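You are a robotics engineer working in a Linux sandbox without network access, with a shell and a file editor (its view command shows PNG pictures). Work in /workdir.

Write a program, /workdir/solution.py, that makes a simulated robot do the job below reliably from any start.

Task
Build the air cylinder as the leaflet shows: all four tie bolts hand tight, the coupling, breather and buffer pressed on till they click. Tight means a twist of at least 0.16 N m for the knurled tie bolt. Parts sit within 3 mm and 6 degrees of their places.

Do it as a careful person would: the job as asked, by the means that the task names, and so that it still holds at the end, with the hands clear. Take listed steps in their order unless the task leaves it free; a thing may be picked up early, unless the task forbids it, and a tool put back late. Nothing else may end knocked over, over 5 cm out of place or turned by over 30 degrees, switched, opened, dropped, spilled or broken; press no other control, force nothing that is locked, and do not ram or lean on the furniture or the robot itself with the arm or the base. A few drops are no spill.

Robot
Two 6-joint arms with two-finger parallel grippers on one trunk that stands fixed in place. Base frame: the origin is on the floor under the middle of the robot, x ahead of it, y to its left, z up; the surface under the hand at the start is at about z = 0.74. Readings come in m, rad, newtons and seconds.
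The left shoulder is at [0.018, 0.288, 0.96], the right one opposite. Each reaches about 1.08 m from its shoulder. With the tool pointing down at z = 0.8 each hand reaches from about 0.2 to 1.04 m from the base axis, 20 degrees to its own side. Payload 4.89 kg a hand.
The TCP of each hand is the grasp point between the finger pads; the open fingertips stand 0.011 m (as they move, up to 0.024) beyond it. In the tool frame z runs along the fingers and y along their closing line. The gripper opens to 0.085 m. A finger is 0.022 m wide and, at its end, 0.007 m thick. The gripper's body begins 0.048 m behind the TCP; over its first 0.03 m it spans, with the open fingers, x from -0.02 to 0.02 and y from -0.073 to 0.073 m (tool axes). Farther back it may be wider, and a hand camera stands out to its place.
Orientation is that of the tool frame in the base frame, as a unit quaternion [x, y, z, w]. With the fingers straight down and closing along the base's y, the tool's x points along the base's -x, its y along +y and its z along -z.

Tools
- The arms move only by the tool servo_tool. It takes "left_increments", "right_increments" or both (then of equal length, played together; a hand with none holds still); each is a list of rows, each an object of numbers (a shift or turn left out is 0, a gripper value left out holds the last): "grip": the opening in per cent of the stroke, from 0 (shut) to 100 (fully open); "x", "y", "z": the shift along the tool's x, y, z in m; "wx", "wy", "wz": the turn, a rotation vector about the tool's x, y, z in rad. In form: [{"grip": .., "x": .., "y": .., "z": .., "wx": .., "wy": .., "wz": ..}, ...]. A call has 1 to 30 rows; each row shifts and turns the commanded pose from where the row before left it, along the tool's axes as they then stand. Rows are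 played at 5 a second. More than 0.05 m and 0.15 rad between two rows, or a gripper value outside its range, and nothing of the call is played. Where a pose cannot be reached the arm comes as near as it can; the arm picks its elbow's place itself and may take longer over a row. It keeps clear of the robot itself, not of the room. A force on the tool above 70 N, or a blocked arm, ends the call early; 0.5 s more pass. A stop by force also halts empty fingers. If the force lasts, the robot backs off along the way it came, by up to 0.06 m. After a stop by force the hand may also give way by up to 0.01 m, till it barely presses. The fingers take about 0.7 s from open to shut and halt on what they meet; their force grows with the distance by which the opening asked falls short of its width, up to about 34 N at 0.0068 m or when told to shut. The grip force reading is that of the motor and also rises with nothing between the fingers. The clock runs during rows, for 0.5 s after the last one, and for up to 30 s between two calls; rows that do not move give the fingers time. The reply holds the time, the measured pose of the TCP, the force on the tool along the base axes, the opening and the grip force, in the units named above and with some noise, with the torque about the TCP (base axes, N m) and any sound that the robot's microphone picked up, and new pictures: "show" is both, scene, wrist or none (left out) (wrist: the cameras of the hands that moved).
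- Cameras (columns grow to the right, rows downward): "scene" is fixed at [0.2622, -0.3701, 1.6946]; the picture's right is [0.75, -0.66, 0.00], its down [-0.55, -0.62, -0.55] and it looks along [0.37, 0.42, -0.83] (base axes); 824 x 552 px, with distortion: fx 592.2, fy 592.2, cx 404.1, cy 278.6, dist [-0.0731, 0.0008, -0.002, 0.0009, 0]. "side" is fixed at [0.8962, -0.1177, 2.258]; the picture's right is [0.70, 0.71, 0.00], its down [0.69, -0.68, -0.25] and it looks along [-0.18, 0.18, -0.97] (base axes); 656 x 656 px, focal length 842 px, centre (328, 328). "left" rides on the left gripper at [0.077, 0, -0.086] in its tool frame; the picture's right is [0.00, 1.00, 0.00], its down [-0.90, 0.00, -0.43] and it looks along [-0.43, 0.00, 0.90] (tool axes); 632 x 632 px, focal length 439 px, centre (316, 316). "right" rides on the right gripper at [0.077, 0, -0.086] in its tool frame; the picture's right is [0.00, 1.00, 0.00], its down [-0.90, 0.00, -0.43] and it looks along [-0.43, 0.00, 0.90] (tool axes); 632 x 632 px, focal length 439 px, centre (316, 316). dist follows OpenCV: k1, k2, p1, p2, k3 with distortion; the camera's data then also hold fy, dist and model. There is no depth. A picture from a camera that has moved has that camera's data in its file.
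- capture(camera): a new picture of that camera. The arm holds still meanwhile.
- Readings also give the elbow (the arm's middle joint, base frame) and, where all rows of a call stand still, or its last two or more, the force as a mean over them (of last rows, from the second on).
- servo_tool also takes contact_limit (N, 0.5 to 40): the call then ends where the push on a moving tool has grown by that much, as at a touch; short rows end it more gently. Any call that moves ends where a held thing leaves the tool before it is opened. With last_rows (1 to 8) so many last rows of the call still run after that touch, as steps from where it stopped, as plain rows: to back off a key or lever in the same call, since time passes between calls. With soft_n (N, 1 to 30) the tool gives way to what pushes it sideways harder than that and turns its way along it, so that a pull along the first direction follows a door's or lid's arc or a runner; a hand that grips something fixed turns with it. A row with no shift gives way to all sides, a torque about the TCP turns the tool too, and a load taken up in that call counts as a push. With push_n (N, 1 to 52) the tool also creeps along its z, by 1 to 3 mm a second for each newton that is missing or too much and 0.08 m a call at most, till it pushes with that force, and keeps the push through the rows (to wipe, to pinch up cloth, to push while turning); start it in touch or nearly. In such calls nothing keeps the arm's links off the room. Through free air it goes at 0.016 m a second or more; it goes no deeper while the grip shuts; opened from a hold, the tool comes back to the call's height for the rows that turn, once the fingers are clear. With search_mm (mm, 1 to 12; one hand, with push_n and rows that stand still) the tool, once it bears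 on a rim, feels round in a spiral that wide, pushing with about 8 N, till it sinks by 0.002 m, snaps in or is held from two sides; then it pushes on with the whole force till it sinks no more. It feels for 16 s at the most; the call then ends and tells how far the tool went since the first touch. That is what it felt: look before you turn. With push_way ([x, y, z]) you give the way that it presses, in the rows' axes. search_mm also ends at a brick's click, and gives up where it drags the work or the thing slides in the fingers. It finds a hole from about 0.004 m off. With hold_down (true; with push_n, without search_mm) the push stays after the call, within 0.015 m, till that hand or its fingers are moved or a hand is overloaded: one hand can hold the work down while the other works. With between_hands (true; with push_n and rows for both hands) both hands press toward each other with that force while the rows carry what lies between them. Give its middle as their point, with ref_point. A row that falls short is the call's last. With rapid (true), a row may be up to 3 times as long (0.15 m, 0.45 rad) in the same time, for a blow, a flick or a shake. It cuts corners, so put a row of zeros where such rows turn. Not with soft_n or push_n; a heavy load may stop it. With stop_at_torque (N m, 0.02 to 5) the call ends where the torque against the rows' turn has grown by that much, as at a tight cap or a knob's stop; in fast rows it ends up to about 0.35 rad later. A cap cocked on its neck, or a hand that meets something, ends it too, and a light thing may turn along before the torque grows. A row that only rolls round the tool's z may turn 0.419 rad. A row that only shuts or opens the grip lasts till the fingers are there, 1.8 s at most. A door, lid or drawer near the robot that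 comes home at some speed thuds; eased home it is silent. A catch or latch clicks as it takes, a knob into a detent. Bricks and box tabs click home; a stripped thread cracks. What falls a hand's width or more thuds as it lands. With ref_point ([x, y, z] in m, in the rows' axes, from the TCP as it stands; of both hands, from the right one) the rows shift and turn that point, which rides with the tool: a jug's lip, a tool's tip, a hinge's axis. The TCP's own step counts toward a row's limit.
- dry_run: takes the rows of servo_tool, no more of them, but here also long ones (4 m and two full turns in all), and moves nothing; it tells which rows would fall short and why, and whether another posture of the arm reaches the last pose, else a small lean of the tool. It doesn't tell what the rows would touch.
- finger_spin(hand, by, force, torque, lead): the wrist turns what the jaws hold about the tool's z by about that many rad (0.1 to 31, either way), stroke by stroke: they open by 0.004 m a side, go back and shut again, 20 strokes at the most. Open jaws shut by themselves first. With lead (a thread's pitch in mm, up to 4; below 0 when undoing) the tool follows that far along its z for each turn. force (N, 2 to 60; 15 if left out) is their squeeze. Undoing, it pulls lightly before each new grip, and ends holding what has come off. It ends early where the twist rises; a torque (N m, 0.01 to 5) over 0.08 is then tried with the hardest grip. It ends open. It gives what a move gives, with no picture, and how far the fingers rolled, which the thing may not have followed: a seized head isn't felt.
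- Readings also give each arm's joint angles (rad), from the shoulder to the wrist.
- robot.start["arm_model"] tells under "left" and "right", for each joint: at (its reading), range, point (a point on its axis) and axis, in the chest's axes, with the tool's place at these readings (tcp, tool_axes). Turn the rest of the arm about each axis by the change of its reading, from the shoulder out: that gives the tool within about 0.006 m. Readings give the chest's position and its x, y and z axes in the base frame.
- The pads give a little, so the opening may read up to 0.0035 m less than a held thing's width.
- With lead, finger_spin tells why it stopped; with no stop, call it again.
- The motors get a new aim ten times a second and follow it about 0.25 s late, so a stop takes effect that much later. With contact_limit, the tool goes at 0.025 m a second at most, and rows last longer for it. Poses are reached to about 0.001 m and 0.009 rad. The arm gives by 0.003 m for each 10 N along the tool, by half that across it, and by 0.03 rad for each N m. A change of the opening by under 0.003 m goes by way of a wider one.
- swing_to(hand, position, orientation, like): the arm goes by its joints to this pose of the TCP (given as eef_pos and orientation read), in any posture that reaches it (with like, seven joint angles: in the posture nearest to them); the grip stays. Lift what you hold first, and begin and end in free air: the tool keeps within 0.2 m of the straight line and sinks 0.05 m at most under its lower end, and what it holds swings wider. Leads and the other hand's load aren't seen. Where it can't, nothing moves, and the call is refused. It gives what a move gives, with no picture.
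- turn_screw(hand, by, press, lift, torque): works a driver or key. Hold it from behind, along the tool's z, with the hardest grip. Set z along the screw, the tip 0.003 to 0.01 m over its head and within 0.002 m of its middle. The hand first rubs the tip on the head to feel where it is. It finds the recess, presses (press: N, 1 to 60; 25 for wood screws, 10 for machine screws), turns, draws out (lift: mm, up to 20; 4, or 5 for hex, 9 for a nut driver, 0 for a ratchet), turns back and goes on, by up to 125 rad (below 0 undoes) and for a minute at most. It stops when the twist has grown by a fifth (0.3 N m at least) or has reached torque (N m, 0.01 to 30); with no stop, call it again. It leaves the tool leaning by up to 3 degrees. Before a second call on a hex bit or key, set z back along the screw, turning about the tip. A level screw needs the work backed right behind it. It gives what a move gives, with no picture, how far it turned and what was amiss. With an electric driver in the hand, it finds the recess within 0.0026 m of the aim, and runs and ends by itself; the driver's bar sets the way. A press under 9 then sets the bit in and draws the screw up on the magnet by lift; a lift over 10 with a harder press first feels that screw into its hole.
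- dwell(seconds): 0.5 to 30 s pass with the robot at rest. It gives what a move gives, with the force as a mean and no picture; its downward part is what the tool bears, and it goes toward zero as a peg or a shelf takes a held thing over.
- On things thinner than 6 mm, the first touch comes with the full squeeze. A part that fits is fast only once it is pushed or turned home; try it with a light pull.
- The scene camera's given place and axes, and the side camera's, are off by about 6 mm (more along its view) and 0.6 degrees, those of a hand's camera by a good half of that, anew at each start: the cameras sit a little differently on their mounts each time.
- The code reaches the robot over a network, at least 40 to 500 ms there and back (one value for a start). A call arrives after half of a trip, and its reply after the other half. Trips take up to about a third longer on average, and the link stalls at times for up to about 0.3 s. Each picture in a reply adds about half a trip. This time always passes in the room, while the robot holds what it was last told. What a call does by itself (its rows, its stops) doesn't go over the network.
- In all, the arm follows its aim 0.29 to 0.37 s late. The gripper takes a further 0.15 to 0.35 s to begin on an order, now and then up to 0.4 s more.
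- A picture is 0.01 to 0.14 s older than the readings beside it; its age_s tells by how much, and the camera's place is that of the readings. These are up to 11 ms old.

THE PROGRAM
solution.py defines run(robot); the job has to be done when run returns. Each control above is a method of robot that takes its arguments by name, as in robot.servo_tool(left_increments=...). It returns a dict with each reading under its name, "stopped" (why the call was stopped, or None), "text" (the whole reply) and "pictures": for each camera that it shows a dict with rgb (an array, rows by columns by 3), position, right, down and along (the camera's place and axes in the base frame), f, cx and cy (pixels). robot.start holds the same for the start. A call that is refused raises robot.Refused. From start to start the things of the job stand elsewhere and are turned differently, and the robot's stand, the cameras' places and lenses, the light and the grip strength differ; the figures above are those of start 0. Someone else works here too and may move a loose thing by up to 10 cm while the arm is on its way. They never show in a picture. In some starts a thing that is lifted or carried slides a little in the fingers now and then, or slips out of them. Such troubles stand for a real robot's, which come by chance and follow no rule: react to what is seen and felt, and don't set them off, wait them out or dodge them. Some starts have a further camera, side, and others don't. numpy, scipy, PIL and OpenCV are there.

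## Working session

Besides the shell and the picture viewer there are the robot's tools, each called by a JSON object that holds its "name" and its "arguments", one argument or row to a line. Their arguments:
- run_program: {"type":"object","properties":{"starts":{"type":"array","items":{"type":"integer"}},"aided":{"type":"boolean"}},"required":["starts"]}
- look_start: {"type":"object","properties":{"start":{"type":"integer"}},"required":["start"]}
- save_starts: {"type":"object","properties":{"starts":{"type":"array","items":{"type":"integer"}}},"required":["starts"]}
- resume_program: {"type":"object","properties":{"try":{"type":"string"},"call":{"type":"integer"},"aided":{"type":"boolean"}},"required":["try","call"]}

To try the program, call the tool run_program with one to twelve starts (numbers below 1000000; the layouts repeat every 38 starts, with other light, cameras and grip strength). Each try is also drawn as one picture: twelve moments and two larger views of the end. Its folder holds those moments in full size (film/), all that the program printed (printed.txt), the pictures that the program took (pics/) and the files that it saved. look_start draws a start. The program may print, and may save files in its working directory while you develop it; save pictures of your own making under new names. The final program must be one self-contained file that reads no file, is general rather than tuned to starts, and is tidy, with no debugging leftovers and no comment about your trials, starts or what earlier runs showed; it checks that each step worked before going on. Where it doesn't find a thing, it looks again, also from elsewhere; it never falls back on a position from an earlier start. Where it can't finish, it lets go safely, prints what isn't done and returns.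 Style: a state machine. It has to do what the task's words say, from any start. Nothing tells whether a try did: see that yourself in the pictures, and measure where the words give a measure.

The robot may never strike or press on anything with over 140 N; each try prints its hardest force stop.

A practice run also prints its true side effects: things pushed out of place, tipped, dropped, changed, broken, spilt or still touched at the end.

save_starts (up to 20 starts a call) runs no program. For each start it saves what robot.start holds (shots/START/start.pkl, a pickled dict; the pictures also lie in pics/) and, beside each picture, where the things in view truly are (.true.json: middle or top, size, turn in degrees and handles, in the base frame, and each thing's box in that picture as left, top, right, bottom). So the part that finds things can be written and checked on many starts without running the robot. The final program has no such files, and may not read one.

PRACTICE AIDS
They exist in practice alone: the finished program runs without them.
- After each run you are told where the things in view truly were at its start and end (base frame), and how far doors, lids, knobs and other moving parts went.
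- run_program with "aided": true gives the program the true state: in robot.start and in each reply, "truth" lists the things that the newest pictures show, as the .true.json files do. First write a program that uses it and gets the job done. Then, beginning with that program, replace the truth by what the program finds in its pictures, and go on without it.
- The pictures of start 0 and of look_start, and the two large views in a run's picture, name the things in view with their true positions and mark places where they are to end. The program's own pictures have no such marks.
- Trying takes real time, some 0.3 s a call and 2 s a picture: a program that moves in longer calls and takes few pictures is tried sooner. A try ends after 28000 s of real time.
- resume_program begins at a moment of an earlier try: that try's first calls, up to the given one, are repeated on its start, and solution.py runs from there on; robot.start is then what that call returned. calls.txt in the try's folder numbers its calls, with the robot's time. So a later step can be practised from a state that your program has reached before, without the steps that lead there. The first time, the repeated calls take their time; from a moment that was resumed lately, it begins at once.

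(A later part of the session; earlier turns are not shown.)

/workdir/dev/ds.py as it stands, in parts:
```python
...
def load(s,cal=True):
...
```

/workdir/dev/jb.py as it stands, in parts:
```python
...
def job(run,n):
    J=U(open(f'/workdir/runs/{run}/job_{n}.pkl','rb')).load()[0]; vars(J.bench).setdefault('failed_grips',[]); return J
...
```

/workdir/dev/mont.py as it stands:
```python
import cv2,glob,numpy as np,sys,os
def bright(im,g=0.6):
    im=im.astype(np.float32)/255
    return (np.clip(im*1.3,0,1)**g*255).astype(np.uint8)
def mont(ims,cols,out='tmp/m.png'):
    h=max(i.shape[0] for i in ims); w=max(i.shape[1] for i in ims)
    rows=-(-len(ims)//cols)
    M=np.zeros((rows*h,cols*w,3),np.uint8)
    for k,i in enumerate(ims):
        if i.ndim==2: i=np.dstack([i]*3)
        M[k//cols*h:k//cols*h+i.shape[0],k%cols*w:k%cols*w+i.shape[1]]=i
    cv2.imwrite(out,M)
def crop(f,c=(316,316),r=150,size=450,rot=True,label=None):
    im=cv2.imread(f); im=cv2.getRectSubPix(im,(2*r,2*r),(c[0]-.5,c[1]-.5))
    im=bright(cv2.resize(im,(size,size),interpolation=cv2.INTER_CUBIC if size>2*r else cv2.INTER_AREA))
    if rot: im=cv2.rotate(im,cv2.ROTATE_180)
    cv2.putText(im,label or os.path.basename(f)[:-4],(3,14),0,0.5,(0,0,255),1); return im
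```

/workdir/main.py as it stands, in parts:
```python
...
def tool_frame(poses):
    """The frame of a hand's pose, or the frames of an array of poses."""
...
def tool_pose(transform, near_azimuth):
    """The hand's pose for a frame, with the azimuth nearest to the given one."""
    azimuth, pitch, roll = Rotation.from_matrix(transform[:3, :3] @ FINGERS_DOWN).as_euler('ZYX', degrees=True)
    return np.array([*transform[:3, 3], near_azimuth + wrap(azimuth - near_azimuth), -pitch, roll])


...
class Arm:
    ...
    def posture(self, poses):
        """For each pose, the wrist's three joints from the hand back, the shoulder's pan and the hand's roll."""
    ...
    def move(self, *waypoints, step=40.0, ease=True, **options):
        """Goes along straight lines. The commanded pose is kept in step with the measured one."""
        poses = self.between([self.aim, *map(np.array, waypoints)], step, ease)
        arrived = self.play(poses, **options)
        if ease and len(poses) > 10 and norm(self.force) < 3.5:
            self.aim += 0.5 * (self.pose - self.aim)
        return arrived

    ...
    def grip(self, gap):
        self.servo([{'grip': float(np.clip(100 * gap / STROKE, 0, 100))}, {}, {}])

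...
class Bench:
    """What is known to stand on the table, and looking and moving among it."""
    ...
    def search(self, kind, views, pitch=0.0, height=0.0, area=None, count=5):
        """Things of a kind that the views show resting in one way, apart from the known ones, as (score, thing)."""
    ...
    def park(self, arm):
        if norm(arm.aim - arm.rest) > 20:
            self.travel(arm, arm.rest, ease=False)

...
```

```bash
cd /workdir; W=175 ./lg 024_start11 | sed -n '/INSERT bush/,/bush slipped/p' | head -70; W=230 ./lg 024_start15 | sed -n '/buffer slipped/,$p' | sed -n 17,36p
```

```text
INSERT bush #322 t=837
 fit106 piston 0.33 at [805.9 50.7 776.2] d [-0.1 0 0 ] lean 0.1 
 fit107 bush 0.54 at [806 50.7 909.4] d [0.7 0.8 -2.5] lean 0.4 
 fit108 bush 0.54 at [805.9 50.7 909.6] d [0.5 0.8 -2.3] lean 0.5 
 #330 r cl5 [804.4 50.1 906 19.8 -0.3 -0.3] F [0.2 0 0.1] T-0.02 gap 12.0 r10 CONTACT
 fit110 piston 0.00 at [805.8 50.7 776.2] d [0 0 0.] lean 0.1 
 fit111 bush 0.23 at [807.1 50.5 901.2] d [0.5 0.4 3.5] lean 2.4 
 fit112 bush 0.12 at [806.4 50.2 897.8] d [-0.1 0.1 0.1] lean 0.4 
 #336 r cl5 [805.8 49.6 906.3 19.8 -0.1 -0.3] F [-0.2 0 -1.9] T-0.02 gap 12.0 r10 CONTACT
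 fit114 piston 0.01 at [805.9 50.6 776.2] d [-0 0 0.] lean 0.1 
 fit115 bush 0.23 at [805.8 50.5 900.3] d [-0.4 -0.2 3.4] lean 8.1 
 fit116 bush 0.14 at [807 51 897.6] d [0.9 0.3 0.6] lean 0.3 
 #344 r cl5 [804.9 49.3 906.4 19.8 -0.2 -0.7] F [-0.9 0.8 -2.5] T-0.01 gap 12.0 r9 CONTACT
 fit118 piston 0.00 at [805.9 50.6 776.2] d [0 0 0.] lean 0.1 
 fit119 bush 0.23 at [804.6 49.6 900.6] d [-1.2 -0.4 2.8] lean 8.2 
 fit120 bush 0.16 at [806.6 50.4 898.3] d [0.9 0.4 0.5] lean 0.1 
 #349 r cl5 [804.4 48.7 906.4 19.9 -0.4 -0.4] F [-1 -0.7 -2.3] T-0.00 gap 12.0 r9 CONTACT
!! TROUBLE Trouble('the bush does not go in')
RECOVER bush #350 t=897
CARRY bush #353 t=904
INSERT bush #354 t=906
 fit122 piston 0.00 at [805.9 50.8 776.2] d [-0 0 0.] lean 0.1 
 fit123 bush 0.22 at [803.1 50.2 913 ] d [-1.9 -0.6 2.1] lean 7.8 
 fit124 bush 0.17 at [804.9 50.8 911 ] d [-0.1 -0 0.2] lean 0.8 
 #361 r cl5 [803.8 49.4 906.1 19.9 0.1 -0.5] F [-1 -0.8 -1.3] T-0.03 gap 12.0 r9 CONTACT
 fit126 piston 0.00 at [805.9 51 776.2] d [0 0.1 0 ] lean 0.1 
 fit127 bush 0.22 at [804.2 50.4 899.9] d [-1.8 -0.8 1.8] lean 7.7 
 fit128 bush 0.17 at [805.9 51.2 898.2] d [-0.1 0 0.1] lean 0.4 
 #369 r cl5 [803.3 48.9 906.3 19.8 0 -0.5] F [0.9 0.5 -1.6] T0.03 gap 12.0 r9 CONTACT
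 fit130 piston 0.01 at [805.8 50.7 776.2] d [0 -0 0.] lean 0.1 
 fit131 bush 0.20 at [805.8 50.3 898.3] d [-0.7 -0.3 1.7] lean 2.5 
 fit132 bush 0.18 at [806.9 50.7 896.6] d [0.4 0.1 0 ] lean 0.8 
 #377 r cl5 [803.8 48.5 906.5 19.8 -1 -0.2] F [0.9 0.3 -1.8] T-0.00 gap 12.0 r9 CONTACT
 fit134 piston 0.00 at [805.9 50.8 776.2] d [0 0 0.] lean 0.1 
 fit135 bush 0.22 at [804.8 50.5 899.8] d [-1.4 -0.5 2.1] lean 2.9 
 fit136 bush 0.18 at [806.2 50.9 897.7] d [0 -0 0.] lean 0.4 
 #382 r cl5 [805.1 49.1 906.3 19.8 -0.6 -0.2] F [-1.9 0.2 -1.1] T-0.01 gap 12.0 r9 CONTACT
!! TROUBLE Trouble('the bush does not go in')
RECOVER bush #383 t=967
SET_DOWN bush #386 t=974
 #387 r {} [774.1 -77.5 882.8 17.9 1.4 1 ] F [-0.1 0.3 1 ] T-0.01 gap 12.8 stops so far: 1, the hardest at 70 N r12 the force on the tool passed its limit at 70 N (the reading
!! TROUBLE Trouble('the right arm was stopped on its way')
RECOVER bush #387 t=977
 #388 l {} [408.4 325.8 1093.1 0.3 -0.2 0.2] F [0.1 -0.1 0.1] T0.01 gap 85.0 stops so far: 1, the hardest at 70 N
 #389 r {} [775 -77.7 906.5 17.9 1.3 0.6] F [0.3 -0.1 -4.4] T-0.00 gap 11.5 stops so far: 1, the hardest at 70 N
SET_DOWN bush #389 t=981
 #390 r {} [779.8 -75.9 878.1 17.9 2.6 0.4] F [-1.1 1.4 6.5] T-0.03 gap 11.5 stops so far: 2, the hardest at 84 N r5 the force on the tool passed its limit at 84 N (the readin
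!! TROUBLE Trouble('the right arm was stopped on its way')
RECOVER bush #390 t=983
 #391 l {} [408.4 326 1093.1 0.3 -0.2 0.2] F [-0.2 -0.1 -0.1] T-0.03 gap 85.0 stops so far: 2, the hardest at 84 N
 #392 r {} [781.2 -75.1 906.8 18 3 0.3] F [-0.7 -0.8 -4 ] T-0.01 gap 11.5 stops so far: 2, the hardest at 84 N
SET_DOWN bush #392 t=987
 #393 r {} [784 -74.3 878.8 18 3.5 0.3] F [-1.5 -1.1 5.1] T-0.02 gap 11.5 stops so far: 3, the hardest at 106 N r5 the force on the tool passed its limit at 106 N (the reading
!! TROUBLE Trouble('the right arm was stopped on its way')
RECOVER bush #393 t=990
 #394 l {} [408.4 325.9 1093.1 0.3 -0.2 0.2] F [-0.1 0.1 0.1] T-0.02 gap 85.0 stops so far: 3, the hardest at 106 N
 #395 r {} [783.4 -75.5 903 18 3.6 0.2] F [-0.9 -0.7 -4.3] T0.02 gap 11.5 stops so far: 3, the hardest at 106 N
SET_DOWN bush #395 t=994
 #396 r {} [782.5 -91.7 882.1 16.8 6.1 3.3] F [-0.2 1 7.1] T0.07 gap 0.0 stops so far: 4, the hardest at 106 N r6 the force on the tool passed its limit at 105 N (the readings
!! TROUBLE Slip('the bush slipped out of the fingers')
SET_DOWN buffer #800 t=1983
 fit210 buffer 0.79 at [793.3 114.3 798 ] d [1.2 1.4 -4.1] lean 88.3 
 fit211 buffer 0.66 at [792.2 112.9 801.2] d [0.1 -0.1 -1 ] lean 85.5 
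 #805 l cl3 [777.6 101.4 766 -140.8 -62.9 -0.5] F [0.8 0.6 0.2] T0.01 gap 21.9
INSPECT buffer #808 t=2008
 #810 l {} [777.2 101.7 892.4 -135.8 -60.6 -0.1] F [0.9 0 -0.1] T0.02 gap 85.1 left hand out of reach, approached as far as the arm can: row 4 (row 4: the arm would meet the robot's body; s
!! TROUBLE Trouble('the left arm was stopped on its way')
RECOVER buffer #810 t=2012
 #813 l {} [777.3 101.6 894.3 -135.8 -60.6 -0.1] F [-1.1 1 -0.1] T-0.00 gap 85.1 left hand out of reach, approached as far as the arm can: row 2 (row 2: the arm would meet the robot's body; s
 #814 l {} [777.3 101.6 894.2 -135.8 -60.6 -0.1] F [-1.4 0 -0.2] T-0.02 gap 85.1 left hand out of reach, approached as far as the arm can: row 2 (row 2: the arm would meet the robot's body; s
!! TROUBLE Trouble('the left arm was stopped on its way')
RECOVER buffer #814 t=2018
 #817 l {} [777.2 101.7 899.3 -135.9 -60.5 -0.1] F [-0.4 -0.1 -0.1] T-0.00 gap 85.1 left hand out of reach, approached as far as the arm can: row 3 (row 3: the arm would meet the robot's body; s
 #818 l {} [777.2 101.7 899.3 -135.8 -60.6 -0.1] F [-0.7 -0.3 -0.4] T-0.02 gap 85.1 left hand out of reach, approached as far as the arm can: row 2 (row 2: the arm would meet the robot's body; s
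!! TROUBLE Trouble('the left arm was stopped on its way')
RECOVER buffer #818 t=2024
 #821 l {} [777.2 101.7 899.3 -135.8 -60.6 -0.1] F [-0.6 -0.1 -0.3] T0.03 gap 85.1 left hand out of reach, approached as far as the arm can: row 1 (row 1: the arm would meet the robot's body; s
 #822 l {} [777.2 101.7 899.3 -135.8 -60.6 -0.1] F [0.5 1.2 0.2] T0.01 gap 85.1 left hand out of reach, approached as far as the arm can: row 2 (row 2: the arm would meet the robot's body; s
!! TROUBLE Trouble('the left arm was stopped on its way')
RECOVER buffer #822 t=2029
```

```bash
cd /workdir; python - <<'EOF'
import glob,re,numpy as np
for f in sorted(glob.glob('runs/01[5-8]_start*/log.txt')+glob.glob('runs/024_start*/log.txt')):
    L=[l for l in open(f) if "'stop_at_torque': 0.26" in l]
    if not L: continue
    T=lambda l:-float(re.search(r' T(-?[\d.]+)',l)[1])
    st=[T(l) for l in L if len(l.split('gap')[1])>12]; fr=[T(l) for l in L if len(l.split('gap')[1])<=12]
    print(f[5:-8],len(st),'stopped',np.round(st,2).tolist()[-12:],'| free',len(fr),np.round(sorted(fr)[-3:],2), 'mean last', np.mean(fr[-60:]).round(3))
EOF
sed -n '696,697p' runs/024_start14/calls.txt | cut -c1-300; grep -m2 "0.26}.*torque" runs/024_start4/log.txt
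```

```text
018_start2 6 stopped [-0.14, -0.18, -0.28, -0.19, -0.23, -0.23] | free 11 [0.03 0.05 0.2 ] mean last 0.031
018_start9 7 stopped [-0.24, -0.18, -0.22, -0.25, -0.26, -0.3, -0.26] | free 14 [0.08 0.09 0.1 ] mean last 0.033
024_start12 7 stopped [-0.21, -0.21, -0.21, -0.39, -0.23, -0.31, -0.19] | free 9 [0.02 0.05 0.1 ] mean last 0.026
024_start14 0 stopped [] | free 198 [0.25 0.26 0.27] mean last 0.147
024_start15 7 stopped [-0.1, -0.16, -0.24, -0.3, -0.23, -0.19, -0.24] | free 9 [0.04 0.06 0.07] mean last 0.024
024_start17 6 stopped [-0.19, -0.2, -0.24, -0.25, -0.25, -0.26] | free 10 [0.05 0.05 0.2 ] mean last 0.044
024_start18 6 stopped [-0.17, -0.19, -0.3, -0.19, -0.23, -0.22] | free 10 [0.06 0.06 0.15] mean last 0.041
024_start20 7 stopped [-0.27, -0.15, -0.23, -0.17, -0.19, -0.27, -0.23] | free 9 [0.03 0.04 0.08] mean last 0.016
024_start21 4 stopped [-0.2, -0.15, -0.13, -0.13] | free 14 [0.13 0.14 0.2 ] mean last 0.048
024_start4 4 stopped [-0.28, -0.24, -0.19, -0.26] | free 12 [0.05 0.06 0.18] mean last 0.038
024_start5 7 stopped [-0.18, -0.03, -0.23, -0.23, -0.18, -0.26, -0.24] | free 9 [0.03 0.03 0.05] mean last 0.021
024_start6 7 stopped [-0.24, -0.2, -0.23, -0.27, -0.23, -0.27, -0.26] | free 9 [0.03 0.06 0.09] mean last 0.021
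024_start8 7 stopped [-0.2, -0.23, -0.23, -0.35, -0.15, -0.23, -0.19] | free 9 [0.04 0.05 0.06] mean last 0.024
696 1704.7 s servo_tool
697 1711.8 s servo_tool
   #632 l {'stop_at_torque': 0.26} [834.1  28.6 904.5  71.4   0.1  -0.6] F [-0.1  0.3  0.2] T0.28 gap 21.9 stopped in row 4 (left hand): the torque grew by the amount asked; the commanded pose is now the measured one
   #644 r {'stop_at_torque': 0.26} [774.5 -29.7 903.5 100.1   0.1  -0.2] F [ 0.3  0.1 -0.1] T0.24 gap 21.8 stopped in row 5 (right hand): the torque grew by the amount asked; the commanded pose is now the measured one
```

```bash
cd /workdir; python - <<'EOF'
import glob,re,numpy as np
L=[l for l in open('runs/024_start14/log.txt') if "'stop_at_torque': 0.26" in l][12:]
T=np.array([-float(re.search(r' T(-?[\d.]+)',l)[1]) for l in L]); G=np.array([float(re.search(r'gap ([\d.]+)',l)[1]) for l in L])
print(np.histogram(T,np.arange(0.04,0.3,0.02)),T.std(),np.corrcoef(T,G)[0,1],G.mean(),G.std())
print(T.reshape(-1,3).mean(0), T[:180].reshape(-1,4,3).mean((0,2)))
N=[float(re.search(r' T(-?[\d.]+)',l)[1]) for l in open('runs/024_start14/log.txt') if "'contact_limit': 6" in l]; print(np.std(N),np.mean(N))
g=[float(re.search(r'gap ([\d.]+)',l)[1]) for l in open('runs/024_start14/log.txt') if "'contact_limit': 6" in l]; print(np.std(g))
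EOF
W=150 ./lg 024_start21 | sed -n '/^TIGHTEN/,/^INSPECT/p' | grep stop_at | sed "s/{'stop_at_torque': 0.26}//" | cut -c1-110; grep -l -i "finger_force\|spin" runs/*/printed.txt | head -20; ls dev | tr '\n' ' '
```

```text
(array([ 1,  6, 14, 25, 27, 20, 39, 34, 12,  4,  1,  2]), array([0.04, 0.06, 0.08, 0.1 , 0.12, 0.14, 0.16, 0.18, 0.2 , 0.22, 0.24,
       0.26, 0.28])) 0.04317391766039278 -0.07532050432449836 21.803763440860216 0.2563952509016783
[0.15048387 0.15048387 0.14080645] [0.14155556 0.144      0.15555556 0.14755556]
0.019168426420250868 -0.002
0.20575396442730087
 #725 r  [884 -20.5 905.9 27.5 12.1 0.2] F [-4.1 1.5 0.1] T-0.02 gap 22.3
 #726 r  [884.2 -19.4 905.5 -33.7 12 0.1] F [-1.8 3 -1 ] T-0.05 gap 22.3
 #734 r  [884.1 -20.5 905 27.9 12.1 0.3] F [-3.2 0.2 0.9] T-0.01 gap 22.0
 #735 r  [884.4 -19.5 904.7 -33.3 11.8 0.2] F [-4.2 1.4 0.3] T-0.02 gap 22.0
 #741 r  [885.3 -21.2 905.9 75.2 12 0.3] F [0.6 0.6 0.8] T-0.01 gap 21.8
 #751 r  [824.9 -79.6 903.7 21 -0.2 0 ] F [-0.4 0.9 0.4] T-0.00 gap 21.8
 #752 r  [825 -79.5 903.5 -62.5 -0.1 -0.2] F [-1.5 2.8 0.1] T-0.04 gap 21.8
 #753 r  [825.2 -79.4 903.5 -145.9 0.3 0 ] F [-0.4 3.2 0 ] T-0.13 gap 21.4
 #763 r  [885.1 -80 903.6 18.6 -0.1 0 ] F [-0.1 0.2 0.8] T-0.04 gap 21.6
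 #764 r  [885.1 -80.1 903.3 -64.6 -0.1 -0.1] F [-0.7 1.1 0.3] T-0.01 gap 21.6
 #765 r  [885.2 -79.9 903.3 -148 0.3 0 ] F [-0.4 -0.3 0.4] T-0.20 gap 21.6
 #778 r  [825.1 -19.7 903.7 24.5 -0.4 -0 ] F [-4.7 -1.4 0.5] T-0.01 gap 21.8
 #779 r  [825.2 -19.4 903.5 -59 -0.1 -0.1] F [-0.6 3.9 0.6] T0.01 gap 21.8
 #780 r  [825.4 -19.7 903.5 -142.1 -0 -0.1] F [-0.4 0.2 -0.7] T-0.14 gap 21.6
 #790 r  [885.1 -21 905.3 70.2 12.2 0.2] F [-0.5 0.6 0 ] T0.20 gap 21.7 r7 the torque grew by the amount asked
 #802 r  [825 -79.8 904.1 88.2 0 -0.2] F [0.2 -0.5 0.3] T0.15 gap 21.5 r7 the torque grew by the amount asked;
 #811 r  [885 -79.5 903.9 98.9 -0 -0.2] F [-0.2 0.6 0.7] T0.13 gap 21.4 r4 the torque grew by the amount asked
 #823 r  [825.3 -19.1 904.5 92.4 -0 0 ] F [0.3 0.3 0.1] T0.13 gap 21.6 r7 the torque grew by the amount asked;
collect1.py ds.py e_tmp.py ed.py exp1.py fit0.py fit1.py fit2.py h_drop.py hand.py jb.py mkdrop.py mont.py moves.py ov.py prof.py sh.py slips.py t_cal.py t_col.py t_dbg.py t_dry.py t_el.py t_end.py t_find.py t_hole.py t_leaf.py t_map.py t_p.py t_p1.py t_p2.py t_p3.py t_pl.py t_prof.py t_spring.py t_stock.py t_sv.py t_un.py t_x.py wrap.py xlib.py ylib.py 
```

```bash
cd /workdir; ls runs/024_start15/film | tail -4; grep -h "robot's body" runs/*/log.txt | cut -c1-75 | awk '{print $2,$4,$5,$6,$7,$8,$9,$10}' | uniq | head -20; W=130 ./lg 024_start15 | sed -n '/#792/,/#810/p'; grep -n "joint angles\|range" dev/*.py | head -5; python - <<'EOF'
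import pickle
s=pickle.load(open('/workdir/shots/0/start.pkl','rb'))
for k in ('left','right'): print(s['arm_model'][k]['range'],s['arm_model'][k]['at'])
EOF
```

```text
08_1141s.png
09_1408s.png
10_1743s.png
11_2093s.png
l [ 777.2 101.7 892.4 -135.8 -60.6 -0.1]
l [ 777.3 101.6 894.3 -135.8 -60.6 -0.1]
l [ 777.3 101.6 894.2 -135.8 -60.6 -0.1]
l [ 777.2 101.7 899.3 -135.9 -60.5 -0.1]
l [ 777.2 101.7 899.3 -135.8 -60.6 -0.1]
 #792 l cl5 [785.4 -202.6 770.5 -30 29.8 -0.1] F [0.1 -0.2 0.4] T-0.02 gap 32.0
 fit209 buffer 0.53 at [797.6 -208.6 756 ] d [0.3 0 0 ] lean 180.0 
 #799 l {} [787.3 -203.1 771.8 -30.2 30.2 0.4] F [-0 0.2 0 ] T-0.00 gap 21.9
SET_DOWN buffer #800 t=1983
 fit210 buffer 0.79 at [793.3 114.3 798 ] d [1.2 1.4 -4.1] lean 88.3 
 fit211 buffer 0.66 at [792.2 112.9 801.2] d [0.1 -0.1 -1 ] lean 85.5 
 #805 l cl3 [777.6 101.4 766 -140.8 -62.9 -0.5] F [0.8 0.6 0.2] T0.01 gap 21.9
INSPECT buffer #808 t=2008
 #810 l {} [777.2 101.7 892.4 -135.8 -60.6 -0.1] F [0.9 0 -0.1] T0.02 gap 85.1 left hand out of reach, approached as far as the ar
dev/collect1.py:23:            c=[(abs(da)/2+abs(de),look(a,C,d,el+de,b+az+da)) for da in range(-60,61,10) for de in range(-30,1,5)]
dev/fit0.py:35:        t=np.arange(0,c[-1],step); i=np.searchsorted(c,t,'right')-1; w=(t-c[i])/L[i]
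dev/fit0.py:38:        for j in range(len(U)):
dev/fit0.py:46:    t=np.arange(-r-1,r+1.01,0.5); P=(q[:,None]+n[:,None]*t[:,None]).astype(np.float32)
dev/fit0.py:49:    i=s[:,1:-1].argmax(1)+1; k=np.arange(len(q)); a,b,c=s[k,i-1],s[k,i],s[k,i+1]
[[-2.96706, 2.96706], [-1.65806, 1.95477], [0.0, 0.0], [0.03491, 2.86234], [-1.15192, 4.76475], [-2.96706, 2.96706], [-3.05433, 3.05433]] [0.30631, 0.14678, 0.0, 1.51983, 1.66696, 1.57062, 0.30613]
[[-2.96706, 2.96706], [-1.65806, 1.95477], [0.0, 0.0], [0.03491, 2.86234], [-1.15192, 4.76475], [-2.96706, 2.96706], [-3.05433, 3.05433]] [-0.16354, 0.14818, 0.0, 1.64462, 1.79385, 1.57289, -0.16354]
```

View /workdir/runs/024_start15/film.png

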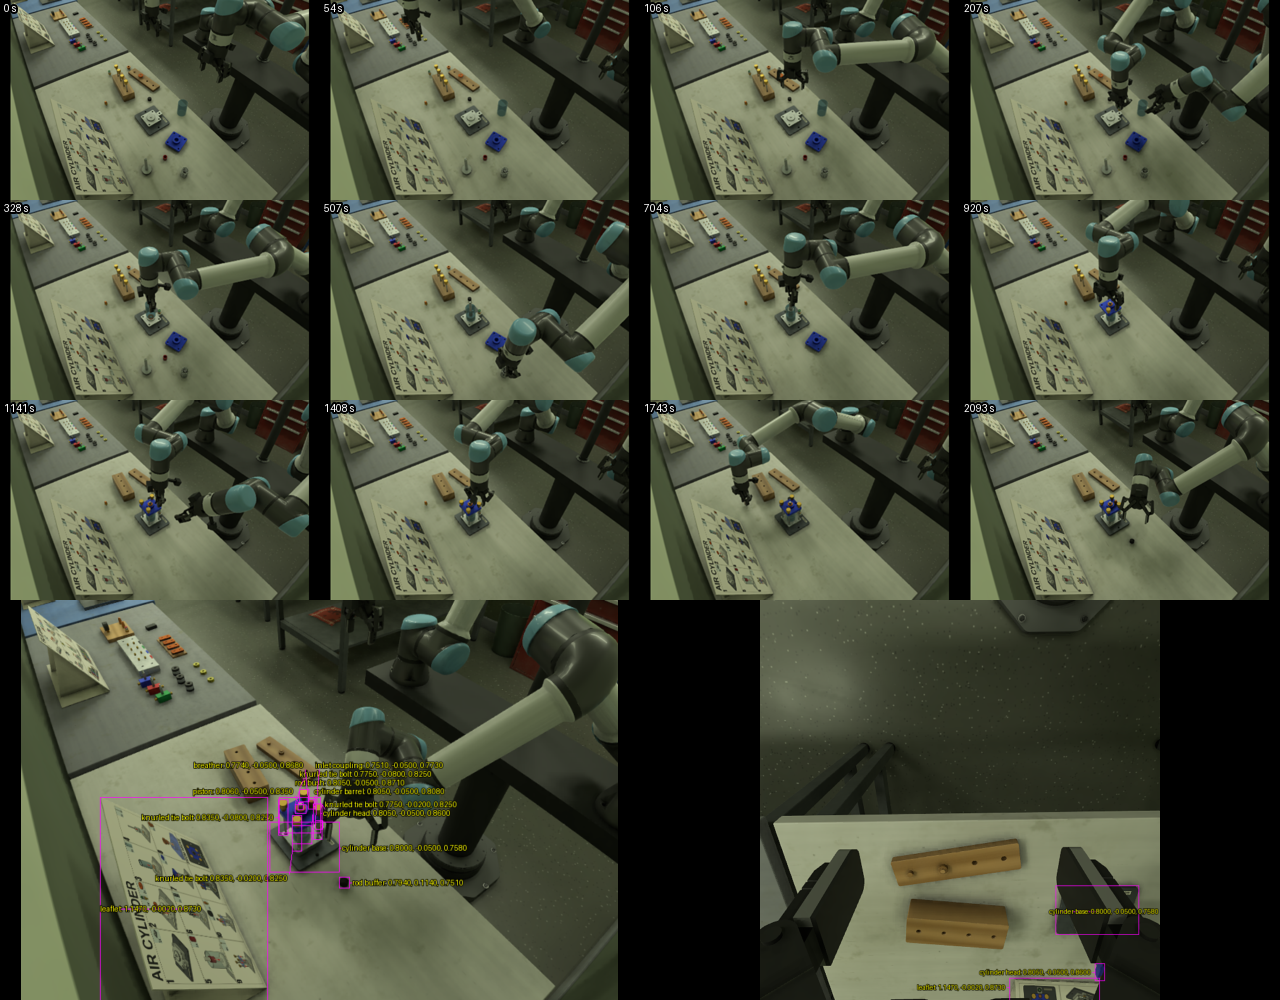

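```bash
cd /workdir/dev; cat > t_el.py <<'EOF'
from jb import *
import re
J=job('023_start10',664); A=dict(zip('lr',J.bench.arms)); out=[]
def val(a,p):
    j=a.posture(p)[0]; return float(tool_frame(p)[:3,2]@(j[2]-j[1])/134)
for f in glob.glob('../runs/0[12]*/log.txt'):
    for l in open(f):
        m=re.match(r'\s+#\d+ ([lr]) \{.*?\} \[(.*?)\]',l)
        if m and len(m[2].split())==6:
            p=np.array(m[2].split(),float)
            if abs(p[4])>35: out.append((round(val(A[m[1]],p),3),f[8:-8],m[1],tuple(p.round()[3:5].tolist()),'body' in l))
for run in sorted(glob.glob('../runs/02*_start*')):
    try: Rr=pickle.load(open(run+'/rec.pkl','rb'))
    except Exception: continue
    for n,v in Rr['views'].items():
        for s,h in zip('lr',v['hands']):
            p=tool_pose(h[0],0)
            if abs(p[4])>35: out.append((round(val(A[s],p),3),run[8:],s,tuple(p.round()[3:5].tolist()),'view'))
out=sorted(set(out)); print(*out[-16:],*out[:3],sep='\n')
EOF
python t_el.py
```

```text
Traceback (most recent call last):
  File "/workdir/dev/t_el.py", line 19, in <module>
    out=sorted(set(out)); print(*out[-16:],*out[:3],sep='\n')
TypeError: '<' not supported between instances of 'str' and 'bool'
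```

```bash
cd /workdir; W=140 ./lg 024_start5 | grep -B5 -A1 'is blocked'; W=140 ./lg 024_start20 | grep -B6 -A4 'not between';  W=140 ./lq 024_start12 | sed -n '/breather slipped/,/INSERT breather/p'
```

```text
APPROACH breather #646 t=1480
 plan left 10 -40 -90 
GRASP breather #649 t=1496
 fit163 breather 0.37 at [668.4 -39.9 740 ] d [-0.4 -0.2 0 ] lean 0.0 
 #652 l cl5 [669.4 -40.4 784.9 -39.8 10.2 -0.2] F [-0.7 -0.2 -0.3] T-0.00 gap 30.9
!! TROUBLE Trouble('the breather is blocked')
RECOVER breather #652 t=1502
 plan right 0 20 20 
GRASP bush #260 t=623
 fit81 bush 0.41 at [662 -344.7 740 ] d [-0.3 0.7 0 ] lean 0.0 
 #263 r cl5 [661.7 -345.4 774.6 19.8 -0.2 -0.1] F [0.4 -0.1 0.1] T-0.01 gap 41.3
 fit82 bush 0.35 at [662.3 -344.8 740 ] d [0.3 -0.1 0 ] lean 0.0 
 #267 r {} [662.2 -344.6 774.8 20.3 0.2 0.2] F [-0.2 0.3 0.4] T-0.00 gap 18.0
!! TROUBLE Trouble('the bush is not between the fingers')
RECOVER bush #267 t=636
SURVEY bush #271 t=645
TAKE_STOCK bush #296 t=706
 cand bush 0.67 [666 -344 757.] L180 ; 0.42 [668 -351 748.] L72 ;
!! breather slipped out of the fingers')
AFTER_SLIP breather #652 t=1505
 cand breather 0.58 [813 207 749.] L92 ; 0.22 [810 207 759.] L92 ;
INSPECT breather #682 t=1578
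 cand breather 0.56 [813 207 749.] L92 ; 0.23 [809 208 760.] L92 ;
 untangle 0.56>0.56 [813 207 749.] L92 
 plan left -30 120 20 RELAY [804 251 749.2] 92
 fit180 breather 0.56 at [813.3 207.4 749 ] d [0.3 -0 0.2] lean 93.0 
 #693 l cl5 [796.8 208.1 766.2 119.7 -29.9 0.2] F [-0.5 0.4 0.2] T-0.00 gap 48.9
 fit181 breather 0.52 at [813.1 207.8 749.4] d [-0.1 0.5 0.3] lean 94.2 
 #699 l {} [796.8 208.8 766.6 118.8 -30.1 -0.4] F [-0.1 0.2 1.1] T0.01 gap 17.9
!! breather is not between the fingers')
 cand breather 0.58 [798 209 749.] L93 ; 0.28 [798 206 759.] L92 ;
INSPECT breather #729 t=1708
 cand breather 0.58 [798 209 749.] L92 ; 0.18 [797 210 759.] L92 ;
 untangle 0.58>0.58 [798 209 749.] L92 
 plan left 42 -133 20 RELAY [804.8 251 749.2] 92
 fit188 breather 0.52 at [799.2 210.9 749.2] d [1.2 1.4 0.6] lean 94.2 
 #741 l cl5 [818.8 210.4 765.8 -137 42.2 0.1] F [-0.7 -0.4 0.1] T0.01 gap 48.9
 fit189 breather 0.50 at [799.7 210.6 749.2] d [0.5 -0.3 -0 ] lean 94.5 
 #748 l {} [819.6 210 765.9 -140.3 42.2 0.3] F [0.5 1.3 1.6] T0.03 gap 0.1
!! breather is not between the fingers')
 cand breather 0.63 [795 205 749.] L93 ; 0.26 [794 203 759.] L92 ;
INSPECT breather #783 t=1857
 cand breather 0.59 [795 205 749.] L92 ; 0.21 [792 205 759.] L92 ;
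 untangle 0.59>0.59 [795 205 749.] L92 
 plan left 42 -86 -140 RELAY [811 277.4 749.2] 92
 fit196 breather 0.39 at [795.2 204.8 748.3] d [0.2 0.2 -0.2] lean 92.0 
 #794 l cl5 [795.9 199.7 766.2 -85.5 42 -0.1] F [0.9 0.1 -0.6] T-0.02 gap 22.3
 fit197 breather 0.29 at [795.2 203.8 748.1] d [-0 -1 -0.2] lean 91.8 
 #801 l {} [796 198 765.4 -82.2 41.9 0.1] F [-0 -0.1 -0 ] T-0.00 gap 17.9
SET_DOWN breather #802 t=1920
 fit198 breather 0.48 at [801 267.8 796 ] d [-9.9 -8.5 -3.6] lean 89.7 
 fit199 breather 0.32 at [810.7 275.8 800 ] d [-0.2 -0.4 0.4] lean 90.9 
 #806 l cl3 [815.7 280.7 769.5 -140 39.8 0.1] F [0.3 1.1 -1.4] T-0.02 gap 17.9
INSPECT breather #809 t=1938
 cand breather 0.56 [823 286 749.] L93 ; 0.10 [804 269 740.] L0 ;
 untangle 0.56>0.56 [823 286 749.] L93 
 plan left 35 -142 -20 RELAY [812.8 266.7 740 ] 0
 fit201 breather 0.52 at [822.6 286.2 749.2] d [-0.1 0.1 0.2] lean 93.4 
 #822 l cl5 [799 267.1 762.3 -142.1 -58.1 -0.1] F [0.3 0 0.3] T0.02 gap 25.5
 fit202 breather 0.51 at [823 285.5 749.5] d [0.4 -0.7 0.3] lean 94.5 
 #829 l {} [799.2 267.3 763.1 -143 -59.6 0.1] F [0.1 0 0.2] T-0.01 gap 18.1
SET_DOWN breather #830 t=1995
 fit203 breather 0.29 at [814.7 265.6 789.1] d [0.7 -0.4 -0.9] lean 2.9 
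 fit204 breather 0.28 at [813.9 265.9 789.6] d [-0.2 -0.1 -0.4] lean 1.5 
 #838 l cl3 [796.7 272.6 770 -19.4 35.9 -0.1] F [0.9 -0.4 1.4] T0.01 gap 18.1
INSPECT breather #841 t=2022
 cand breather 0.52 [813 267 740.] L0 ; 0.11 [818 281 750.] L92 ;
 untangle 0.52>0.52 [813 267 740.] L0 
 plan left 5 -10 -80 
 fit206 breather 0.43 at [813.6 266.6 740 ] d [0.3 0 0 ] lean 0.0 
 #853 l cl5 [813 266.3 781.7 -10.1 4.9 0.2] F [0.1 -0.5 -0.4] T-0.00 gap 30.3
 fit207 breather 0.47 at [813.8 266.7 740 ] d [0.1 0.1 0 ] lean 0.0 
 #860 l {} [813.6 267.5 782.1 -9.6 4.9 0.1] F [-0 -0.3 0.7] T-0.00 gap 14.7
INSERT breather #862 t=2079
```

```bash
cd /workdir/dev; sed -i "s/'body' in l))/str('body' in l)))/" t_el.py; python t_el.py; cd ..; python - <<'EOF'
import glob,json
seen=set()
for f in sorted(glob.glob('shots/*/pics/*.true.json')+glob.glob('shots/*/*.true.json')):
    d=json.load(open(f)); d=d if isinstance(d,list) else d.get('things',d)
    for t in d:
        if t.get('tilt',0)>3 and 'leaflet' not in t['name']: seen.add((int(f.split('/')[1]),t['name'],t['tilt']))
print(sorted(seen)); print(sorted(int(x.split('/')[1]) for x in glob.glob('shots/*')))
for f in glob.glob('shots/20/pics/*.true.json'):
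    d=json.load(open(f)); d=d if isinstance(d,list) else d.get('things',d)
    print([t for t in d if 'bush' in t['name']])
EOF
W=140 ./lg 024_start20 | grep "bush" | head -8
```

```text
(0.843, '023_start27', 'r', (141.0, -59.0), 'False')
(0.847, '023_start27', 'r', (140.0, -60.0), 'False')
(0.847, '023_start27', 'r', (140.0, -60.0), 'view')
(0.848, '022_start13', 'l', (-124.0, -58.0), 'False')
(0.85, '023_start27', 'r', (140.0, -60.0), 'view')
(0.855, '022_start7', 'r', (110.0, -62.0), 'False')
(0.855, '022_start7', 'r', (110.0, -62.0), 'view')
(0.856, '022_start7', 'r', (111.0, -62.0), 'view')
(0.865, '022_start13', 'l', (-125.0, -60.0), 'False')
(0.865, '022_start13', 'l', (-125.0, -60.0), 'view')
(0.866, '022_start7', 'r', (111.0, -63.0), 'False')
(0.869, '022_start13', 'l', (-124.0, -60.0), 'view')
(0.879, '023_start9', 'r', (114.0, -62.0), 'view')
(0.886, '023_start9', 'r', (113.0, -62.0), 'view')
(0.887, '023_start9', 'r', (113.0, -62.0), 'False')
(0.895, '023_start9', 'r', (113.0, -64.0), 'False')
(-0.871, '022_start7', 'l', (115.0, -65.0), 'False')
(-0.871, '022_start7', 'l', (115.0, -65.0), 'view')
(-0.871, '022_start7', 'l', (116.0, -64.0), 'False')
[(20, 'rod bush', 180)]
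[0, 1, 2, 3, 4, 5, 6, 7, 8, 9, 10, 11, 12, 13, 14, 15, 16, 17, 18, 19, 20, 21, 22, 23, 24, 25, 26, 27]
[{'name': 'rod bush', 'centre': [0.666, -0.344, 0.748], 'size': [0.025, 0.025, 0.017], 'yaw': 109.0, 'tilt': 180, 'foot_top_z': [0.74, 0.757], 'box': [439, 354, 452, 367]}]
[{'name': 'rod bush', 'centre': [0.666, -0.344, 0.748], 'size': [0.025, 0.025, 0.017], 'yaw': 109.0, 'tilt': 180, 'foot_top_z': [0.74, 0.757], 'box': [382, 399, 400, 418]}]
[{'name': 'rod bush', 'centre': [0.666, -0.344, 0.748], 'size': [0.025, 0.025, 0.017], 'yaw': 109.0, 'tilt': 180, 'foot_top_z': [0.74, 0.757], 'box': [377, 405, 400, 431]}]
[{'name': 'rod bush', 'centre': [0.666, -0.344, 0.748], 'size': [0.025, 0.025, 0.017], 'yaw': 109.0, 'tilt': 180, 'foot_top_z': [0.74, 0.757]}]
 cand bush 0.37 [663 -343 740.] L0 ; 0.13 [690 -169 740.] L0 ;
INSPECT bush #255 t=606
APPROACH bush #258 t=616
GRASP bush #260 t=623
 fit81 bush 0.41 at [662 -344.7 740 ] d [-0.3 0.7 0 ] lean 0.0 
 fit82 bush 0.35 at [662.3 -344.8 740 ] d [0.3 -0.1 0 ] lean 0.0 
!! TROUBLE Trouble('the bush is not between the fingers')
RECOVER bush #267 t=636
```

View /workdir/runs/024_start15/film/11_2093s.png

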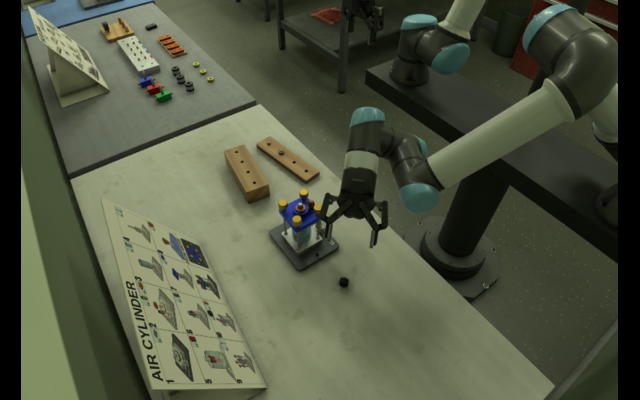

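```bash
cd /workdir; grep -h -o "out of reach.*" runs/0[12]*/log.txt | sed 's/row [0-9]*//g' | cut -c40-110 | sort | uniq -c; W=120 ./lg 022_start13 | grep -A7 "\-12[45]\.[0-9] -[56][0-9]" | tail -12; ls runs/024_start15 | grep -v job_; ls runs/024_start15/job_8*
```

```text
      1 arm can:  (: joint 3 at its end (1 is at the shou
      5 arm can:  (: joint 3 at its end (1 is at the shoul
     20 arm can:  (: joint 3 at its end (1 is at the should
      3 arm can:  (: the arm would meet the other arm; s
     31 arm can:  (: the arm would meet the robot's body; s
calls.txt
film
film.png
log.txt
pics
printed.txt
rec.pkl
solution.py
runs/024_start15/job_800.pkl
runs/024_start15/job_808.pkl
runs/024_start15/job_810.pkl
runs/024_start15/job_814.pkl
runs/024_start15/job_818.pkl
runs/024_start15/job_82.pkl
runs/024_start15/job_822.pkl
runs/024_start15/job_826.pkl
runs/024_start15/job_830.pkl
runs/024_start15/job_834.pkl
runs/024_start15/job_838.pkl
runs/024_start15/job_842.pkl
runs/024_start15/job_846.pkl
runs/024_start15/job_850.pkl
runs/024_start15/job_854.pkl
runs/024_start15/job_858.pkl
runs/024_start15/job_862.pkl
runs/024_start15/job_866.pkl
```

```bash
cd /workdir; cat main.py > solution.py; cat >> solution.py <<'EOF'

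def run(robot):
    b=Bench(robot); L,R=b.arms
    b.park(R); L.move([780,100,1000,0,0,0])
    def dry(a,poses):
        f=tool_frame(np.array([a.aim,*poses],float)); m=inv(f[:-1])@f[1:]
        v=np.hstack([m[:,:3,3]/1000,Rotation.from_matrix(m[:,:3,:3]).as_rotvec()])
        return robot.dry_run(left_increments=[dict(zip(('x','y','z','wx','wy','wz'),r)) for r in v.round(6).tolist()])
    import re
    for gap in (85,25):
        L.grip(gap)
        for z in (800,920):
            line=[]
            for az,sg in ((-165,-1),(-150,-1),(-136,-1),(-120,-1),(-100,-1),(-75,-1),(-45,-1),(20,1),(44,1),(75,1),(105,1),(135,1),(-60,1),(120,-1)):
                tl=np.arange(40,71,3)
                r=dry(L,[[777,101,z,az/2,0,0],[777,101,z,az,0,0]]+[[777,101,z,az,sg*t,0] for t in tl])
                if az==-136 and z==920 and gap==85: print({k:v for k,v in r.items() if k!='pictures'})
                m=re.search(r'rows? (\d+)',r['text']); bad='body' in r['text']
                line.append(f"{az}:{(37+3*(int(m[1])-2) if m else '?') if bad else '-'}")
            print(gap,z,*line)
EOF
```

```text
(no output)
```

{"name": "run_program", "arguments": {
  "starts": [15],
  "aided": true
}}

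```text
start 15: the program ran to its end; ended at 24 s after 60 calls; force stops 0; side effects: none; picture: runs/025_start15/film.png
truly, at the start (base frame, m): cushion ring middle [0.672, -0.366, 0.766], turned -81.0 degrees; cylinder barrel middle [0.639, 0.002, 0.782], turned -178.0 degrees; piston middle [0.971, 0.162, 0.798], turned 1.0 degrees; stop tube middle [0.872, 0.164, 0.751], turned 105.0 degrees; return spring middle [0.85, 0.271, 0.767], turned 81.0 degrees; cylinder head middle [0.779, 0.128, 0.755], turned -70.0 degrees; rod bush middle [0.687, -0.499, 0.748], turned 59.0 degrees; knurled tie bolt middle [0.82, -0.267, 0.81], turned -97.0 degrees; knurled tie bolt middle [0.815, -0.317, 0.81], turned -97.0 degrees; knurled tie bolt middle [0.809, -0.369, 0.81], turned -97.0 degrees; knurled tie bolt middle [0.803, -0.417, 0.81], turned -97.0 degrees; inlet coupling middle [0.821, -0.514, 0.758], turned -5.0 degrees; breather middle [0.953, -0.287, 0.755], turned -111.0 degrees; rod buffer middle [0.729, -0.178, 0.748], turned -179.0 degrees; fittings board middle [0.668, -0.341, 0.754], turned -81.0 degrees; bolt stand middle [0.811, -0.343, 0.765], turned -97.0 degrees
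truly, at the end (base frame, m): cushion ring middle [0.672, -0.366, 0.766], turned -81.0 degrees; cylinder barrel middle [0.639, 0.002, 0.782], turned -178.0 degrees; piston middle [0.971, 0.162, 0.798], turned 1.0 degrees; stop tube middle [0.872, 0.164, 0.751], turned 105.0 degrees; return spring middle [0.85, 0.271, 0.767], turned 81.0 degrees; cylinder head middle [0.779, 0.128, 0.755], turned -70.0 degrees; rod bush middle [0.687, -0.499, 0.748], turned 59.0 degrees; knurled tie bolt middle [0.82, -0.267, 0.81], turned -97.0 degrees; knurled tie bolt middle [0.815, -0.317, 0.81], turned -97.0 degrees; knurled tie bolt middle [0.809, -0.369, 0.81], turned -97.0 degrees; knurled tie bolt middle [0.803, -0.417, 0.81], turned -97.0 degrees; inlet coupling middle [0.821, -0.514, 0.758], turned -5.0 degrees; breather middle [0.953, -0.287, 0.755], turned -111.0 degrees; rod buffer middle [0.729, -0.178, 0.748], turned -179.0 degrees; cylinder base middle [0.8, -0.05, 0.758], turned -90.0 degrees; leaflet middle [1.147, -0.002, 0.873], turned -95.0 degrees
 0.005], 'yaw': -81.0, 'tilt': 0, 'foot_top_z': [0.764, 0.769]}, {'name': 'cylinder barrel', 'centre': [0.639, 0.002, 0.782], 'size': [0.05, 0.05, 0.085], 'yaw': -178.0, 'tilt': 0, 'foot_top_z': [0.74, 0.825]}, {'name': 'piston', 'centre': [0.971, 0.162, 0.798], 'size': [0.043, 0.043, 0.116], 'yaw': 1.0, 'tilt': 0, 'foot_top_z': [0.74, 0.856]}, {'name': 'stop tube', 'centre': [0.872, 0.164, 0.751], 'size': [0.019, 0.019, 0.022], 'yaw': 105.0, 'tilt': 0, 'foot_top_z': [0.74, 0.762]}, {'name': 'return spring', 'centre': [0.85, 0.271, 0.767], 'size': [0.03, 0.03, 0.054], 'yaw': 81.0, 'tilt': 0, 'foot_top_z': [0.74, 0.793]}, {'name': 'cylinder head', 'centre': [0.779, 0.128, 0.755], 'size': [0.08, 0.08, 0.03], 'yaw': -70.0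, 'tilt': 0, 'foot_top_z': [0.74, 0.77]}, {'name': 'rod bush', 'centre': [0.687, -0.499, 0.748], 'size': [0.025, 0.025, 0.017], 'yaw': 59.0, 'tilt': 0, 'foot_top_z': [0.74, 0.757]}, {'name': 'knurled tie bolt', 'centre': [0.82, -0.267, 0.81], 'size': [0.022, 0.022, 0.128], 'yaw': -97.0, 'tilt': 1, 'foot_top_z': [0.746, 0.874]}, {'name': 'knurled tie bolt', 'centre': [0.815, -0.317, 0.81], 'size': [0.022, 0.022, 0.128], 'yaw': -97.0, 'tilt': 1, 'foot_top_z': [0.746, 0.874]}, {'name': 'knurled tie bolt', 'centre': [0.809, -0.369, 0.81], 'size': [0.022, 0.022, 0.128], 'yaw': -97.0, 'tilt': 1, 'foot_top_z': [0.746, 0.874]}, {'name': 'knurled tie bolt', 'centre': [0.803, -0.417, 0.81], 'size': [0.022, 0.022, 0.128], 'yaw': -97.0, 'tilt': 1, 'foot_top_z': [0.746, 0.874]}, {'name': 'inlet coupling', 'centre': [0.821, -0.514, 0.758], 'size': [0.019, 0.016, 0.036], 'yaw': -5.0, 'tilt': 0, 'foot_top_z': [0.74, 0.776]}, {'name': 'breather', 'centre': [0.953, -0.287, 0.755], 'size': [0.018, 0.016, 0.031], 'yaw': -111.0, 'tilt': 0, 'foot_top_z': [0.74, 0.771]}, {'name': 'rod buffer', 'centre': [0.729, -0.178, 0.748], 'size': [0.022, 0.022, 0.016], 'yaw': -179.0, 'tilt': 0, 'foot_top_z': [0.74, 0.756]}, {'name': 'cylinder base', 'centre': [0.8, -0.05, 0.758], 'size': [0.15, 0.13, 0.036], 'yaw': -90.0, 'tilt': 0, 'foot_top_z': [0.74, 0.776]}, {'name': 'leaflet', 'centre': [1.147, -0.002, 0.873], 'size': [0.42, 0.193, 0.265], 'yaw': -95.0, 'tilt': 0, 'foot_top_z': [0.74, 1.005]}]}
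85 920 -165:- -150:- -136:64 -120:64 -100:- -75:- -45:- 20:- 44:64 75:- 105:- 135:- -60:- 120:-
25 800 -165:- -150:- -136:- -120:- -100:- -75:- -45:- 20:- 44:- 75:- 105:- 135:- -60:- 120:-
25 920 -165:- -150:- -136:- -120:- -100:- -75:- -45:- 20:- 44:- 75:- 105:- 135:- -60:- 120:-
```

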